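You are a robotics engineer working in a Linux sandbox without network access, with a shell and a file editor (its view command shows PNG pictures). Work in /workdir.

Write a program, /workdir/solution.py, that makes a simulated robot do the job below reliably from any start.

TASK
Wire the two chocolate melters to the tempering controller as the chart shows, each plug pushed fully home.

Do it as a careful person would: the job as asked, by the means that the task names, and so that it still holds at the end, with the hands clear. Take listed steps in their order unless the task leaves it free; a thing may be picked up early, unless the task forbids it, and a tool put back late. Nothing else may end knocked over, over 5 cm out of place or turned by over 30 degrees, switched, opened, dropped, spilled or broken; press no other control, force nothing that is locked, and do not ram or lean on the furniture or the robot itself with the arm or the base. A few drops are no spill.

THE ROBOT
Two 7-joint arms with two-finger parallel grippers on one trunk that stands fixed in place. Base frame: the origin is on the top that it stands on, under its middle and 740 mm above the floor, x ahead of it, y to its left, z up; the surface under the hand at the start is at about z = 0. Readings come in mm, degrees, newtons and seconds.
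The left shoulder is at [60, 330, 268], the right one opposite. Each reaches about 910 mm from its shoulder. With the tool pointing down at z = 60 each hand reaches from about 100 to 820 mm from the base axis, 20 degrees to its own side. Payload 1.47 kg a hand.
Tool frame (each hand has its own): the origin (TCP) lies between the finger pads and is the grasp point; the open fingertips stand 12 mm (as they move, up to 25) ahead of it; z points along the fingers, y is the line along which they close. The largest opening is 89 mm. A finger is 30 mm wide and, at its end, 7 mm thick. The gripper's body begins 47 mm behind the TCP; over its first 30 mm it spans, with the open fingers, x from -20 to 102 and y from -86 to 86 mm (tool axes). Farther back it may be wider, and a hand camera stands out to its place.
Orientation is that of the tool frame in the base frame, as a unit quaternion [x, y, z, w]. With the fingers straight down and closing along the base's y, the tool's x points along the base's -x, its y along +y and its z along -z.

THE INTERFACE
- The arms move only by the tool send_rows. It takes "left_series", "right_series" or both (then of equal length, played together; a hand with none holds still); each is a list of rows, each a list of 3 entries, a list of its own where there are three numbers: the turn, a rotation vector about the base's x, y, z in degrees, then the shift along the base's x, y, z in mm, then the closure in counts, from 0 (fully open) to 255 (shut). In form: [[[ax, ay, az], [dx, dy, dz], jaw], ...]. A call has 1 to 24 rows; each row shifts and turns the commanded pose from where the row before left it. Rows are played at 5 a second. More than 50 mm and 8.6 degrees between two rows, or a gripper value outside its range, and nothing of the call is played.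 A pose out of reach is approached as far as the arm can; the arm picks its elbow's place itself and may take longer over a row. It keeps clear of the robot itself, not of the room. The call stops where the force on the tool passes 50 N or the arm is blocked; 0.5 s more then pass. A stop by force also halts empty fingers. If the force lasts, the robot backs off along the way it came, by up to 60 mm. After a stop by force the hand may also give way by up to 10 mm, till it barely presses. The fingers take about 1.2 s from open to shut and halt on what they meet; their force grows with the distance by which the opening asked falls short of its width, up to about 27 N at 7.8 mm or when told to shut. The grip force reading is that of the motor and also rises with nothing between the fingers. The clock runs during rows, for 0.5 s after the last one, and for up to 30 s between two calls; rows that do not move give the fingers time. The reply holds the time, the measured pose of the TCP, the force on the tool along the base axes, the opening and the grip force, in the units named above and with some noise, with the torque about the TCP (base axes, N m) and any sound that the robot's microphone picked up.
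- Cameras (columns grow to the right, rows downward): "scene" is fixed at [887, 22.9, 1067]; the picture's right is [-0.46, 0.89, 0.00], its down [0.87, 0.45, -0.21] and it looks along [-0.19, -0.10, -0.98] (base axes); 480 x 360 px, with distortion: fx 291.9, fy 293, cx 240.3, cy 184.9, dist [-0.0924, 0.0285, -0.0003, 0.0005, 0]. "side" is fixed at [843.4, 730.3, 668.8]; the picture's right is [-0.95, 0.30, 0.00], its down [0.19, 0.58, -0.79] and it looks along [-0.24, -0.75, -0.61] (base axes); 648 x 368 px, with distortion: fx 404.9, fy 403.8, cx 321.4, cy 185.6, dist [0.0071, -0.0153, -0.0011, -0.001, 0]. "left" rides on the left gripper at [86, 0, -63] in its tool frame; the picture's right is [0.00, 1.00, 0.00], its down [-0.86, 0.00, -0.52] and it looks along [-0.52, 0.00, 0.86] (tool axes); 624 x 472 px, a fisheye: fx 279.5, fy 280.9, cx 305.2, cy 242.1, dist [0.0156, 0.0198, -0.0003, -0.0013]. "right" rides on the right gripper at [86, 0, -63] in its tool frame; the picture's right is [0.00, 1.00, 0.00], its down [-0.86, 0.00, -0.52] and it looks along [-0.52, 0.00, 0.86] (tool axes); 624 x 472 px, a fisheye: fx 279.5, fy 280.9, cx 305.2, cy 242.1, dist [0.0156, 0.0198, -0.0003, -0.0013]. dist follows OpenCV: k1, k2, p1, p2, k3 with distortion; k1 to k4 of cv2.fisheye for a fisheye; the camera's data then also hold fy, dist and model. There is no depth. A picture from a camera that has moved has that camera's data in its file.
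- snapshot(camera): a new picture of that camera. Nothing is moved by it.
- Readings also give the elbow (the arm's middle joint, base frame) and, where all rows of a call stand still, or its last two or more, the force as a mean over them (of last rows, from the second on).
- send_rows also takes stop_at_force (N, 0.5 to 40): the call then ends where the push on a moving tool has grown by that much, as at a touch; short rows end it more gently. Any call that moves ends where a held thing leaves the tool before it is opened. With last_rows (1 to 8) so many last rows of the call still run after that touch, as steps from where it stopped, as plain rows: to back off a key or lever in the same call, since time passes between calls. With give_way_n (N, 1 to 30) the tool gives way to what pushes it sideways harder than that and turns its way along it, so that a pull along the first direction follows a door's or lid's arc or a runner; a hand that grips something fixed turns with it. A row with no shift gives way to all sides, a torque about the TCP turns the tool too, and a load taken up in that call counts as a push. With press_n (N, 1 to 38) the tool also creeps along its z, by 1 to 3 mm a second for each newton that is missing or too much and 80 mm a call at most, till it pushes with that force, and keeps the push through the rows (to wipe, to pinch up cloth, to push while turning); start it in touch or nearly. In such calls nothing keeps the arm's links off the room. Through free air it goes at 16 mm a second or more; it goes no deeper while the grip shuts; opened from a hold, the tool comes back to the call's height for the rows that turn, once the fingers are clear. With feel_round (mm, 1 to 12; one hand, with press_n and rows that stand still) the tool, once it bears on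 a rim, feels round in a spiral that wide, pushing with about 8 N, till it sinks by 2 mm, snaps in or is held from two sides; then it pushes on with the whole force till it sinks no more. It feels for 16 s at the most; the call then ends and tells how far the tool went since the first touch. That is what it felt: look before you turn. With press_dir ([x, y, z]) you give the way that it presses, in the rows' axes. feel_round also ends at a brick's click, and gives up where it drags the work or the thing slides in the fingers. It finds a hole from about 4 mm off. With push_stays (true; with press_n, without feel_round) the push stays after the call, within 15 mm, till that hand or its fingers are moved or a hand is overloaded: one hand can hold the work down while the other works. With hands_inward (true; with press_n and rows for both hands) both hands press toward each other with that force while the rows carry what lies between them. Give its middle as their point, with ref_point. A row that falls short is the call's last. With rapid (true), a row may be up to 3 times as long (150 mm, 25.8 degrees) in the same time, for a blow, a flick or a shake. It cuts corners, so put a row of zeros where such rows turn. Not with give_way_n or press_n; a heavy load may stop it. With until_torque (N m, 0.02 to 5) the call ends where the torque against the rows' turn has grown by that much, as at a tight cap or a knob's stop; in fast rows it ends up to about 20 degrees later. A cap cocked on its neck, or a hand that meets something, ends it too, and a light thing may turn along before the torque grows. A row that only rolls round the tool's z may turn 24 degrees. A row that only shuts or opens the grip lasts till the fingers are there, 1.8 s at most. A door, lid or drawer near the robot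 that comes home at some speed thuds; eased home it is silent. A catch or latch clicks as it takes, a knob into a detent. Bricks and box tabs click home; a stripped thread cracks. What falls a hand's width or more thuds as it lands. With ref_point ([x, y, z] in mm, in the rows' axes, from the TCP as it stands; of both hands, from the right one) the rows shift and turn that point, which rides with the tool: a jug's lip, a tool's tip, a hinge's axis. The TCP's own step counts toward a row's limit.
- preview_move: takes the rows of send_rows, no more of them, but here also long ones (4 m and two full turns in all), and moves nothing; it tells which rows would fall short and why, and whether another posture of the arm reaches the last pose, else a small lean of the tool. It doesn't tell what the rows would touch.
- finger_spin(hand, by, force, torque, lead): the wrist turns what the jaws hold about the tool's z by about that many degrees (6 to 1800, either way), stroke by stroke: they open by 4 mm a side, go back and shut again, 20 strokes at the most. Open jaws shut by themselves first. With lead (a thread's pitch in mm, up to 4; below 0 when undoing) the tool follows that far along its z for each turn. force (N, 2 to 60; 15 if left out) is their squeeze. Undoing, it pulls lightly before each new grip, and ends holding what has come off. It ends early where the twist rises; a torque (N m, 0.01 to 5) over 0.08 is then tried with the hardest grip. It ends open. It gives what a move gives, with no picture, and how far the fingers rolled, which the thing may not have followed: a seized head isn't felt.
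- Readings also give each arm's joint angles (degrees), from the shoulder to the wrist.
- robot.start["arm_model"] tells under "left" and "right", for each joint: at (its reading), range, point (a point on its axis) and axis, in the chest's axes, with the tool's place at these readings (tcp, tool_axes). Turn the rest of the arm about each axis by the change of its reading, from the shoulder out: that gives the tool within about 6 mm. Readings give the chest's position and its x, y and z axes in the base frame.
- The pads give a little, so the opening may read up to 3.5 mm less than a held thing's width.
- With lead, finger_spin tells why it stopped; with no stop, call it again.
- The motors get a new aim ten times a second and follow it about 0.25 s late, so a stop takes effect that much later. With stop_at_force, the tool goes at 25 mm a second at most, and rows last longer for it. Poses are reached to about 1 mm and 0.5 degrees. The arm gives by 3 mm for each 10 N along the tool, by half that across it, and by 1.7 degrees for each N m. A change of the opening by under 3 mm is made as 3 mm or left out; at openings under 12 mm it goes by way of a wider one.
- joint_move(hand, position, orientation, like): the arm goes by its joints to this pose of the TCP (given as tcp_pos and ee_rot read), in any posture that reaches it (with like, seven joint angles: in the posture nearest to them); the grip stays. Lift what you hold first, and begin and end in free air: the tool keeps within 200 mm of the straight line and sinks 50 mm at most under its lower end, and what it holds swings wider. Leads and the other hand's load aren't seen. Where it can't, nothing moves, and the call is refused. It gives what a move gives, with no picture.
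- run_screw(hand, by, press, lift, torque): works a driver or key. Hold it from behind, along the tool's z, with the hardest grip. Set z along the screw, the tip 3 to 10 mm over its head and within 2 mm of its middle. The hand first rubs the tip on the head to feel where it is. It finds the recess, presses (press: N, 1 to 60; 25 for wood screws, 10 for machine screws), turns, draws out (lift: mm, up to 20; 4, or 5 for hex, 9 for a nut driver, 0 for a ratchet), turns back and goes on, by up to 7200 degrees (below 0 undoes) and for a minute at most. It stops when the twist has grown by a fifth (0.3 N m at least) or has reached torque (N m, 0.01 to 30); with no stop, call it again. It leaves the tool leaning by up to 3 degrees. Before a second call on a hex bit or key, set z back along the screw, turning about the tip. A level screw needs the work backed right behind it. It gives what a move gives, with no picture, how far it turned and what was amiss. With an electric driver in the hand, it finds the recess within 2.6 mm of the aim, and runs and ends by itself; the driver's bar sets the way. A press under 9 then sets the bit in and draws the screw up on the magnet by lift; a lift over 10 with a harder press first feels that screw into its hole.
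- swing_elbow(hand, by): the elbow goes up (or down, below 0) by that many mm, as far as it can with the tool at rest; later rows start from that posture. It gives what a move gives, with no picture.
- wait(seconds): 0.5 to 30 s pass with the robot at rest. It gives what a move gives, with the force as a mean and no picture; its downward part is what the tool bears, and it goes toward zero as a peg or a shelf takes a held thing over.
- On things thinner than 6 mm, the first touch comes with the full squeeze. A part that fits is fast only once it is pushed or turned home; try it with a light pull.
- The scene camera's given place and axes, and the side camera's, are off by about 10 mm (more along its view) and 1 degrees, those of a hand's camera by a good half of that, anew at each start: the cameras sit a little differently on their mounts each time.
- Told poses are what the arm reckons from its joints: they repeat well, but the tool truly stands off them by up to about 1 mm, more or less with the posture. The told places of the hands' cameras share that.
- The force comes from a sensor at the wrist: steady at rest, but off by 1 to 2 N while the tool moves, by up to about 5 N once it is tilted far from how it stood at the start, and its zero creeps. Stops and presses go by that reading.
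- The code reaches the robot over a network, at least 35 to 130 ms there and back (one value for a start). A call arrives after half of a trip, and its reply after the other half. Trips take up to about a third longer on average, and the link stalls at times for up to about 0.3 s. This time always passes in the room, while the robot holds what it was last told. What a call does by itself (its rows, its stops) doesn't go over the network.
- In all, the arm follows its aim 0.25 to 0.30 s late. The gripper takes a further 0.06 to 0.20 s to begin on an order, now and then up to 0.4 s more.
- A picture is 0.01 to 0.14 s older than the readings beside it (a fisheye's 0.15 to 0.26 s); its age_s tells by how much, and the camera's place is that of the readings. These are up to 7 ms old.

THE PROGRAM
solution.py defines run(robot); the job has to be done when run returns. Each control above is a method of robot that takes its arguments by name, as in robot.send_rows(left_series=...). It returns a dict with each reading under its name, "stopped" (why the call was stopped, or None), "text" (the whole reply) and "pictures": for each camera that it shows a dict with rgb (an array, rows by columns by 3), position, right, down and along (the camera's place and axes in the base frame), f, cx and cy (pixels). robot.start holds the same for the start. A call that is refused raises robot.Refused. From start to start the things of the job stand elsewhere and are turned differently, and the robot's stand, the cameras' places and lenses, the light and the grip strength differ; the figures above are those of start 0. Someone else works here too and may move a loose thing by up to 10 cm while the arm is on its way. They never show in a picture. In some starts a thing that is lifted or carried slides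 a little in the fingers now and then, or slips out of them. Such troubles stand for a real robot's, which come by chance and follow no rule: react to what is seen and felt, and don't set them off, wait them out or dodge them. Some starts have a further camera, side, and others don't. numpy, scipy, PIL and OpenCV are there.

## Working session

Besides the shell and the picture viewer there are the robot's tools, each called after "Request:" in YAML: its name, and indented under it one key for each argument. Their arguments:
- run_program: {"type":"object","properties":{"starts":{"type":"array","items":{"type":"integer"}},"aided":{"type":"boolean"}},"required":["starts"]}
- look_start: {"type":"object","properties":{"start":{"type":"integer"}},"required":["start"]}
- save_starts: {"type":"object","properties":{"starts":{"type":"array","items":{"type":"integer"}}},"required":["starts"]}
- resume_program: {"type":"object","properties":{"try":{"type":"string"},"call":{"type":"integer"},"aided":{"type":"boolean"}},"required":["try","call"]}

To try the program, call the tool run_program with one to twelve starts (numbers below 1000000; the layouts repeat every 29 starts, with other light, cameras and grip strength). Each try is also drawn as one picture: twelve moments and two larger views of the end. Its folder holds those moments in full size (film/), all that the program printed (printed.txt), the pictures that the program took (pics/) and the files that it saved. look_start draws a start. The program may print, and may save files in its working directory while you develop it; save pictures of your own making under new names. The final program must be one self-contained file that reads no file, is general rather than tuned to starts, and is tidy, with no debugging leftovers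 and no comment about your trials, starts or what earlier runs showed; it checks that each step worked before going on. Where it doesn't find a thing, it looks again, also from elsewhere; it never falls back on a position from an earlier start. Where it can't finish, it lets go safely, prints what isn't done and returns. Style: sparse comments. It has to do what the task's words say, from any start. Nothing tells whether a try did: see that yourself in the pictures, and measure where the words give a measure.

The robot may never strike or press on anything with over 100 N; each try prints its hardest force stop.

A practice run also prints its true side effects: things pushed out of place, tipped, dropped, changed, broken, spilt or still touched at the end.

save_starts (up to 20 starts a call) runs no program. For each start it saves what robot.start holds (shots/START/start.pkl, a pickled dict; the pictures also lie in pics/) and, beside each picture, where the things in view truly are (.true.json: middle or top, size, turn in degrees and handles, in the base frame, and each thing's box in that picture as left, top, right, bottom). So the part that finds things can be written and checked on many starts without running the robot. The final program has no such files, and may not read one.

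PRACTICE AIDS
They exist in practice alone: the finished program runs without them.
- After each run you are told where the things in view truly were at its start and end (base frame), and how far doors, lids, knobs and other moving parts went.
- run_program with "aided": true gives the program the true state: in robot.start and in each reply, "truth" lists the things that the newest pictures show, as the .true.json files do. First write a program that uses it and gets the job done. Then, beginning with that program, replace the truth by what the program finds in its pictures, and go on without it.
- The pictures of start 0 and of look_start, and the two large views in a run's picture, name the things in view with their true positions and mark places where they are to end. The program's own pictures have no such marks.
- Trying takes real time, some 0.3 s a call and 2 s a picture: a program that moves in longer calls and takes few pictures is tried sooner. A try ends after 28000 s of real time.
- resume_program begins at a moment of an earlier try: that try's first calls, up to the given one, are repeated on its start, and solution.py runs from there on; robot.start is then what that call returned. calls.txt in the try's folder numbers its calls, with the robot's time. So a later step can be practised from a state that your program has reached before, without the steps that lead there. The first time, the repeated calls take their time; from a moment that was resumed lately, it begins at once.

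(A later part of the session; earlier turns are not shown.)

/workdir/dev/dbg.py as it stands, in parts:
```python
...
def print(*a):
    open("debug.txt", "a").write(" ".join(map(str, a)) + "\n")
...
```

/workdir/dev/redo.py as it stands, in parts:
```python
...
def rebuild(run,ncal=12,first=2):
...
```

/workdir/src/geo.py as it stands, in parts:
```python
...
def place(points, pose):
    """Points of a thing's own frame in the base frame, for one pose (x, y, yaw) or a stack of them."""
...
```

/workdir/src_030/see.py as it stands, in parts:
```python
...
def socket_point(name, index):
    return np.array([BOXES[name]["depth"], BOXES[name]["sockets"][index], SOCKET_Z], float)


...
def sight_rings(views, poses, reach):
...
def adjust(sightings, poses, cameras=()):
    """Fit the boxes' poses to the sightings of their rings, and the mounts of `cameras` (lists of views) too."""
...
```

View /workdir/runs/030_start7018/film.png

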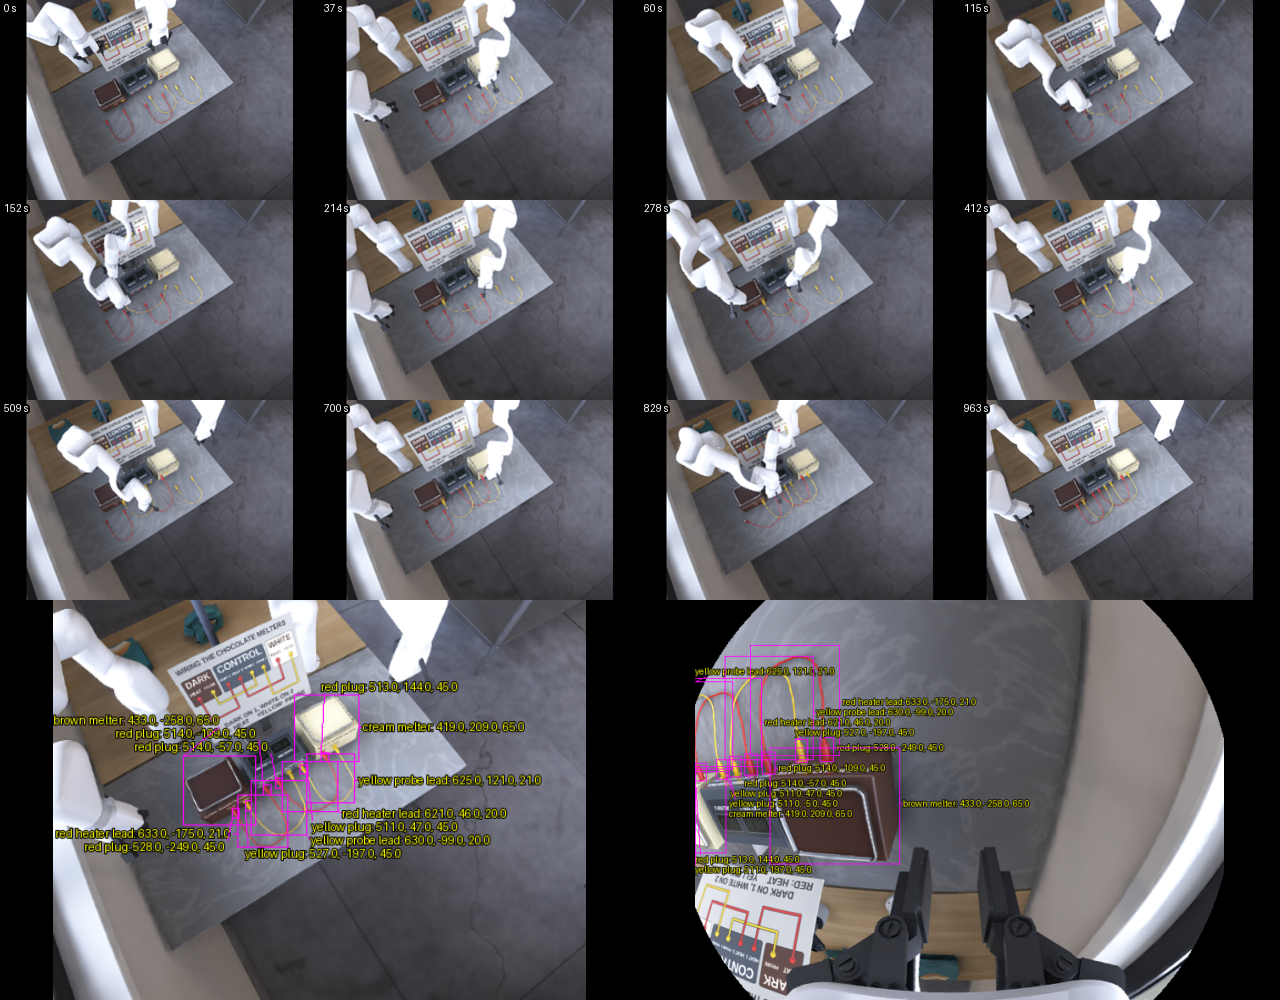

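```bash
cd /workdir; cat > tmp/c7018.py <<'E'
exec(open('/workdir/dev/redo.py').read())
j,sc,P,mk=rebuild('030_start7018')
V=[mk(p) for p in P[-4:]]
print([p['name'] for p in P[-4:]])
poses=sc.boxes
for reach in (14,6):
    sg=sight_rings(V,poses,reach); poses,_,err=adjust(sg,poses)
print(len(sg),np.median(err),{k:v.round(1) for k,v in poses.items()})
c=poses['controller']
for k,(xy,half) in enumerate((((514,-109),14.5),((514,-57),14.5),((511,-5),12.5),((511,47),12.5))):
    d=place(np.r_[xy,45]-place(socket_point('controller',k),c),[0,0,-c[2]])
    print(k,'out %.1f side %.1f'%(d[0]-half,d[1]))
E
python3 tmp/c7018.py 2>&1 | tail -8
```

```text
calib 0.21297155712437998 57 {'controller': array([436.1, -30.2,   1. ]), 'dark melter': array([ 434.1, -259.2,   -1.7]), 'white melter': array([419.9, 209.8,   0.1])}
['512_right', '551_left', '554_right', '558_left']
11 0.17876366596491278 {'controller': array([428.9, -31.9,   0.1]), 'dark melter': array([ 433.3, -258.5,   -1.7]), 'white melter': array([419.4, 209.1,  -0.6])}
0 out 0.4 side 0.7
1 out 0.5 side 0.7
2 out -0.3 side 0.7
3 out -0.2 side 0.7
```

```bash
cd /workdir; sed -n 38,330p solution.py
```

```text
# ---------------------------------------------------------------- geometry

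def turn(vec):
    return Rotation.from_rotvec(vec).as_matrix()


def turn_between(R0, R1):
    return Rotation.from_matrix(R1 @ np.swapaxes(R0, -1, -2)).as_rotvec()


def tool_down(yaw, lean=0.0, roll=0.0):
    """Fingers down, camera toward `yaw`; lean tips the wrist to the camera's side, roll to the right of it."""
    return Rotation.from_euler("ZYX", [yaw, lean, 180 + roll], degrees=True).as_matrix()


def heading(yaw):
    return np.array([np.cos(np.radians(yaw)), np.sin(np.radians(yaw)), 0.0])


def bearing(vec):
    return np.degrees(np.arctan2(vec[1], vec[0]))


def wrap(degrees):
    return (degrees + 180) % 360 - 180


def grid(*axes):
    return np.stack(np.meshgrid(*axes, indexing="ij"), -1).astype(float)


def place(points, pose):
    """Points of a thing's own frame in the base frame, for one pose (x, y, yaw) or a stack of them."""
    points, pose = np.asarray(points, float), np.asarray(pose, float)
    x, y, yaw = np.moveaxis(pose.reshape(pose.shape[:-1] + (1,) * (points.ndim - 1) + (3,)), -1, 0)
    c, s = np.cos(np.radians(yaw)), np.sin(np.radians(yaw))
    a, b, z = np.moveaxis(points, -1, 0)
    return np.stack([x + c * a - s * b, y + s * a + c * b, z + 0 * x], -1)


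def climb(score, pose, step, rounds):
    """The best pose near a guess, by ever finer grids."""
    offsets = grid(*[np.arange(-3, 4)] * 3).reshape(-1, 3)
    for k in range(rounds):
        poses = pose + offsets * step / 2 ** k
        scores = score(poses)
        pose = poses[scores.argmax()]
    return pose, scores.max()


def block(pose, centre, half, lean=0.0):
    """A cuboid (centre, axes, half sizes) given in the frame of a thing."""
    return place(centre, pose), Rotation.from_euler("ZY", [pose[2], lean], degrees=True).as_matrix(), np.array(half)


def block_gaps(points, blocks):
    """Distance of each point from the nearest of the blocks, below zero inside it."""
    gaps = np.full(points.shape[:-1], np.inf)
    for centre, axes, half in blocks:
        out = np.abs((points - centre) @ axes) - half
        gaps = np.minimum(gaps, np.linalg.norm(np.maximum(out, 0), axis=-1) + np.minimum(out.max(-1), 0))
    return gaps


def pose_steps(p0, R0, p1, R1, mm=40.0, degrees=8.0):
    vec = turn_between(R0, R1)
    n = int(max(1, np.ceil(np.linalg.norm(p1 - p0) / mm), np.ceil(np.degrees(np.linalg.norm(vec)) / degrees)))
    return [(p0 + (p1 - p0) * k / n, turn(vec * k / n) @ R0) for k in range(1, n + 1)]


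def along_path(poses):
    return poses[:1] + [step for a, b in zip(poses, poses[1:]) for step in pose_steps(*a, *b, 30, 12)]


# ---------------------------------------------------------------- arm model

ARM_LENGTH, WRIST_BACK = 722.0, 247.0
# link, centre (ahead, inward, up from the shoulder, arm upright and folded), radius
LINK_BALLS = np.array([
    [0, 0, 0, 0, 52], [0, 0, 45, 0, 50],
    [1, 0, 85, 0, 46], [1, 0, 85, 45, 46], [1, 0, 85, 90, 48], [1, 0, 85, 130, 50],
    [1, 0, 45, 130, 52], [1, 0, 0, 50, 50], [1, 0, 0, 90, 52], [1, 0, -12, 126, 51], [1, 0, 0, 130, 52],
    [1, 0, 0, 170, 52], [1, 0, 0, 210, 52],
    [2, 10, -20, 245, 55], [2, 30, -45, 270, 55], [2, 52, -50, 293, 52],
    [3, 52, 10, 293, 50], [3, 52, 55, 293, 50], [3, 95, 55, 285, 52], [3, 130, 35, 255, 54],
    [3, 130, 10, 210, 52], [3, 130, 0, 165, 48], [3, 130, 0, 120, 46],
    [4, 130, 0, 80, 46], [4, 130, -30, 40, 44], [4, 130, -50, -5, 42], [4, 130, -50, -50, 44],
    [5, 130, 0, -50, 46], [5, 130, 35, -50, 44], [5, 170, 0, -50, 48], [5, 206, 0, -35, 48],
    [5, 206, 0, -80, 46], [5, 206, 0, -125, 44]], float)
UPPER_ARM = np.count_nonzero(LINK_BALLS[:, 0] < 2)
# centre in the tool frame, radius
HAND_BALLS = np.array([[0, 0, -140, 48], [0, 22, -90, 38], [0, -22, -90, 38], [0, 52, -60, 24], [0, -52, -60, 24],
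                       [95, 0, -85, 26], [60, 0, -115, 22], [-42, 0, -108, 28], [0, 0, 0, 28]], float)
# the hand more closely, as points on its outline; each part is given by x from, x to, half of y, z from, z to
HAND_PARTS = [(-15, 15, 22, -10, 25), (-15, 15, 40, -35, -10), (-20, 20, 66, -77, -47), (-34, 34, 56, -120, -80),
              (-42, 42, 54, -190, -120), (-60, -35, 20, -130, -86), (78, 116, 20, -105, -68)]
HAND_POINTS = np.vstack([grid(np.linspace(x0, x1, 5), np.linspace(-y, y, 9), np.linspace(z0, z1, 3)).reshape(-1, 3)
                         for x0, x1, y, z0, z1 in HAND_PARTS])


class Arm:
    """Kinematics and a hull of balls, for many postures (rows of Q, radians) at once."""

    def __init__(self, start, side):
        model, chest = start["arm_model"][side], np.array(start["chest position"])
        self.inward = 1.0 if side == "right" else -1.0
        self.at = np.radians(model["at"])
        self.low, self.high = np.radians(np.array(model["range"]) + [3, -3]).T
        self.points = np.array(model["point"]) + chest
        self.axes = np.array(model["axis"]) / np.linalg.norm(model["axis"], axis=1)[:, None]
        self.cross = np.cross(np.eye(3), self.axes[:, None])
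        self.tcp = np.array(model["tcp"]) + chest
        self.tool = Rotation.from_matrix(np.array(model["tool_axes"]).T).as_matrix()
        link = LINK_BALLS[:, 0].astype(int)
        R, t = self.links(np.radians([[0, 0, 0, 180, 0, 0, 0]]))
        centres = self.points[1] + LINK_BALLS[:, 1:4] * [1, self.inward, 1]
        centres = np.einsum("nji,nj->ni", R[0, link], centres - t[0, link])
        self.centres = np.vstack([centres, self.tcp + HAND_BALLS[:, :3] @ self.tool.T])
        self.link = np.r_[link, [6] * len(HAND_BALLS)]
        self.radii = np.r_[LINK_BALLS[:, 4], HAND_BALLS[:, 3]]

    def links(self, Q):
        angle = (Q - self.at)[..., None, None]
        R = np.eye(3) + np.sin(angle) * self.cross + (1 - np.cos(angle)) * (self.cross @ self.cross)
        t = self.points - np.einsum("nkij,kj->nki", R, self.points)
        for i in range(1, 7):
            t[:, i] = np.einsum("nij,nj->ni", R[:, i - 1], t[:, i]) + t[:, i - 1]
            R[:, i] = R[:, i - 1] @ R[:, i]
        return R, t

    def pose(self, q):
        R, t = self.links(q[None])
        return R[0, 6] @ self.tcp + t[0, 6], R[0, 6] @ self.tool

    def balls(self, Q):
        R, t = self.links(Q)
        return np.einsum("nkij,kj->nki", R[:, self.link], self.centres) + t[:, self.link]

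    def rates(self, R, t, tcp):
        """How each joint shifts (m) and turns the tool, per radian."""
        axes = np.einsum("nkij,kj->nki", R, self.axes)
        lever = (tcp[:, None] - np.einsum("nkij,kj->nki", R, self.points) - t) / 1000
        return np.concatenate([np.cross(axes, lever), axes], 2)

    def give(self, q):
        """The matrix that turns a force on the tool (N) into how far it gives (mm)."""
        shifts = self.rates(*self.links(q[None]), self.pose(q)[0][None])[0, :, :3]
        return 1.17 * shifts.T @ shifts + 0.23 * np.eye(3)

    def solve(self, Q, p, R, rounds=12):
        """Least joint motion to the pose, as the robot's own rows make it; also tells which got there."""
        for _ in range(rounds):
            Rl, tl = self.links(Q)
            tcp = Rl[:, 6] @ self.tcp + tl[:, 6]
            err = np.c_[(p - tcp) / 1000, turn_between(Rl[:, 6] @ self.tool, R)]
            there = (err ** 2).sum(1) < 1e-6
            if there.all():
                break
            Jt = self.rates(Rl, tl, tcp)
            step = (Jt @ np.linalg.solve(Jt.swapaxes(1, 2) @ Jt + 1e-5 * np.eye(6), err[..., None]))[..., 0]
            Q = np.clip(Q + step / np.maximum(1, np.abs(step).max(1, keepdims=True) / 0.35), self.low, self.high)
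        return Q, there

    def may_reach(self, p, R):
        """A quick bound: the wrist has to lie within the arm's length of the shoulder."""
        return np.linalg.norm(p - WRIST_BACK * R[:, 2] - self.points[1]) < ARM_LENGTH

    def postures(self, p, R, near):
        """Elbow-up postures for a pose, with the upper arm's bulge on either side."""
        if not self.may_reach(p, R):
            return np.zeros((0, 7))
        seeds = [[j1, j2, j3, 90, 0, 60, 0] for swing in range(-54, 101, 14)
                 for j1, j2, j3 in ((20 - swing, 40, swing), (200 - swing, -40, swing - 180))]
        Q, there = self.solve(np.vstack([np.radians(seeds), near]), p, R, 30)
        return Q[there & (Q[:, 0] > -1.1)]


# ---------------------------------------------------------------- pictures

def chroma(rgb, colour):
    """How much each pixel has of the colour of the red or the yellow parts, and its highest and lowest channel."""
    r, g, b = np.moveaxis(rgb, -1, 0)
    if colour == "red":
        return np.maximum(r - np.maximum(g, b) - 1.5 * np.maximum(g - b - 15, 0), 0), r, np.minimum(g, b)
    return np.maximum(np.minimum(r, g) - b - 1.5 * np.maximum(r - 1.3 * g, 0), 0), np.maximum(r, g), b


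def tint_map(rgb, colour):
    """About 0.5 on things of the colour."""
    amount, high, _ = chroma(rgb, colour)
    return amount / (high + 70)


def lead_map(rgb, colour):
    """1 on slim things of the colour, also where glare washes them out, and 0 on wide surfaces."""
    amount, high, low = chroma(rgb, colour)
    share = amount / np.minimum(high + 70, 1.2 * (255 - low) + 40)
    ground = cv2.blur(cv2.morphologyEx(cv2.blur(share, (3, 3)), cv2.MORPH_OPEN, np.ones((41, 41))), (9, 9))
    return np.clip((share - ground) / 0.36, 0, 1)


class View:
    """A hand camera's picture. `mount` corrects the camera: shift (mm) and turn (degrees) in its own axes."""

    def __init__(self, pic, mount):
        self.pic = pic
        self.rgb = pic["rgb"].astype(np.float32)
        self.tints = {colour: tint_map(self.rgb, colour) for colour in PLUGS}
        self.leads = {colour: lead_map(self.rgb, colour) for colour in PLUGS}
        self.told_axes = Rotation.from_matrix(np.array([pic["right"], pic["down"], pic["along"]])).as_matrix()
        self.set_mount(mount)

    def set_mount(self, mount):
        self.pos = np.array(self.pic["position"]) + mount[:3] @ self.told_axes
        self.axes = turn(np.radians(mount[3:6])) @ self.told_axes

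    def project(self, points):
        pic, d = self.pic, self.pic["dist"]
        c = (points - self.pos) @ self.axes.T
        r = np.hypot(c[..., 0], c[..., 1]) + 1e-9
        angle = np.minimum(np.arctan2(r, c[..., 2]), 1.5)
        s = angle ** 2
        k = angle * (1 + s * (d[0] + s * (d[1] + s * (d[2] + s * d[3])))) / r
        return np.stack([pic["f"] * c[..., 0] * k + pic["cx"], pic["fy"] * c[..., 1] * k + pic["cy"]], -1)

    def sees(self, points):
        u, v = np.moveaxis(self.project(points), -1, 0)
        rows, cols = self.rgb.shape[:2]
        in_circle = np.hypot(u - self.pic["cx"], v - self.pic["cy"]) < 1.08 * self.pic["f"]
        return (u > 2) & (u < cols - 3) & (v > 2) & (v < rows - 3) & in_circle

    def sees_past_fingers(self, points):
        u, v = np.moveaxis((self.project(points) - [self.pic["cx"], self.pic["cy"]]) / self.pic["f"], -1, 0)
        return self.sees(points) & (v < 0.11 + np.maximum(np.abs(u) - 0.45, 0))

    def hidden(self, points, blocks):
        """Which points lie in or behind one of the blocks."""
        sights = points + np.multiply.outer(np.linspace(0, 0.8, 50), self.pos - points)
        return block_gaps(sights, blocks).min(0) < 4

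    def sample(self, image, points):
        pixels = self.project(points)
        return ndimage.map_coordinates(image, [pixels[..., 1], pixels[..., 0]], order=1)

    def tint(self, colour, points):
        return self.sample(self.tints[colour], points)

    def lead(self, colour, points):
        return self.sample(self.leads[colour], points)

    def colours(self, points):
        return np.stack([self.sample(self.rgb[..., k], points) for k in range(3)], -1)

    def onto_level(self, points, z):
        """Where the sight lines through the points meet a level plane."""
        rays = points - self.pos
        return self.pos + rays * (z - self.pos[2]) / rays[..., 2:]


# ---------------------------------------------------------------- the chart

def on_chart(along, drop):
    along, drop = np.broadcast_arrays(along, drop)
    lean = np.radians(CHART_LEAN)
    return np.stack([drop * np.sin(lean) - 63, along, 379 - drop * np.cos(lean)], -1)


def socket_colour(socket):
    return BOXES[socket[0]]["colours"][socket[1]]


def find_chart(views, guess=None):
    """Pose of the chart from its row of coloured dots, and how well it fits."""
    def score(poses):
        total = 0
        for socket, along in CHART_DOTS.items():
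            line = on_chart(along + np.array([-2, 2, -2, 2, 0, 0]), CHART_DOT_DROP + np.array([-3, -3, 3, 3, 18, 34]))
            beside = on_chart(along + np.array([-13, 13, 0, 0]), CHART_DOT_DROP + np.array([0, 0, -12, -20]))
            for view in views:
                total = total + (view.tint(socket_colour(socket), place(line, poses)).mean(-1)
                                 - view.tint(socket_colour(socket), place(beside, poses)).mean(-1))
        return total / len(CHART_DOTS) / len(views)

    if guess is None:
        poses = grid(np.arange(110, 380, 8), np.arange(-300, 301, 7), np.arange(-56, 57, 4)).reshape(-1, 3)
        guesses = poses[np.argsort(-score(poses))[:12]]
    else:
        guesses = [guess]
    return max((climb(score, pose, np.array([4, 4, 1.6]), 3) for pose in guesses), key=lambda found: found[1])
```

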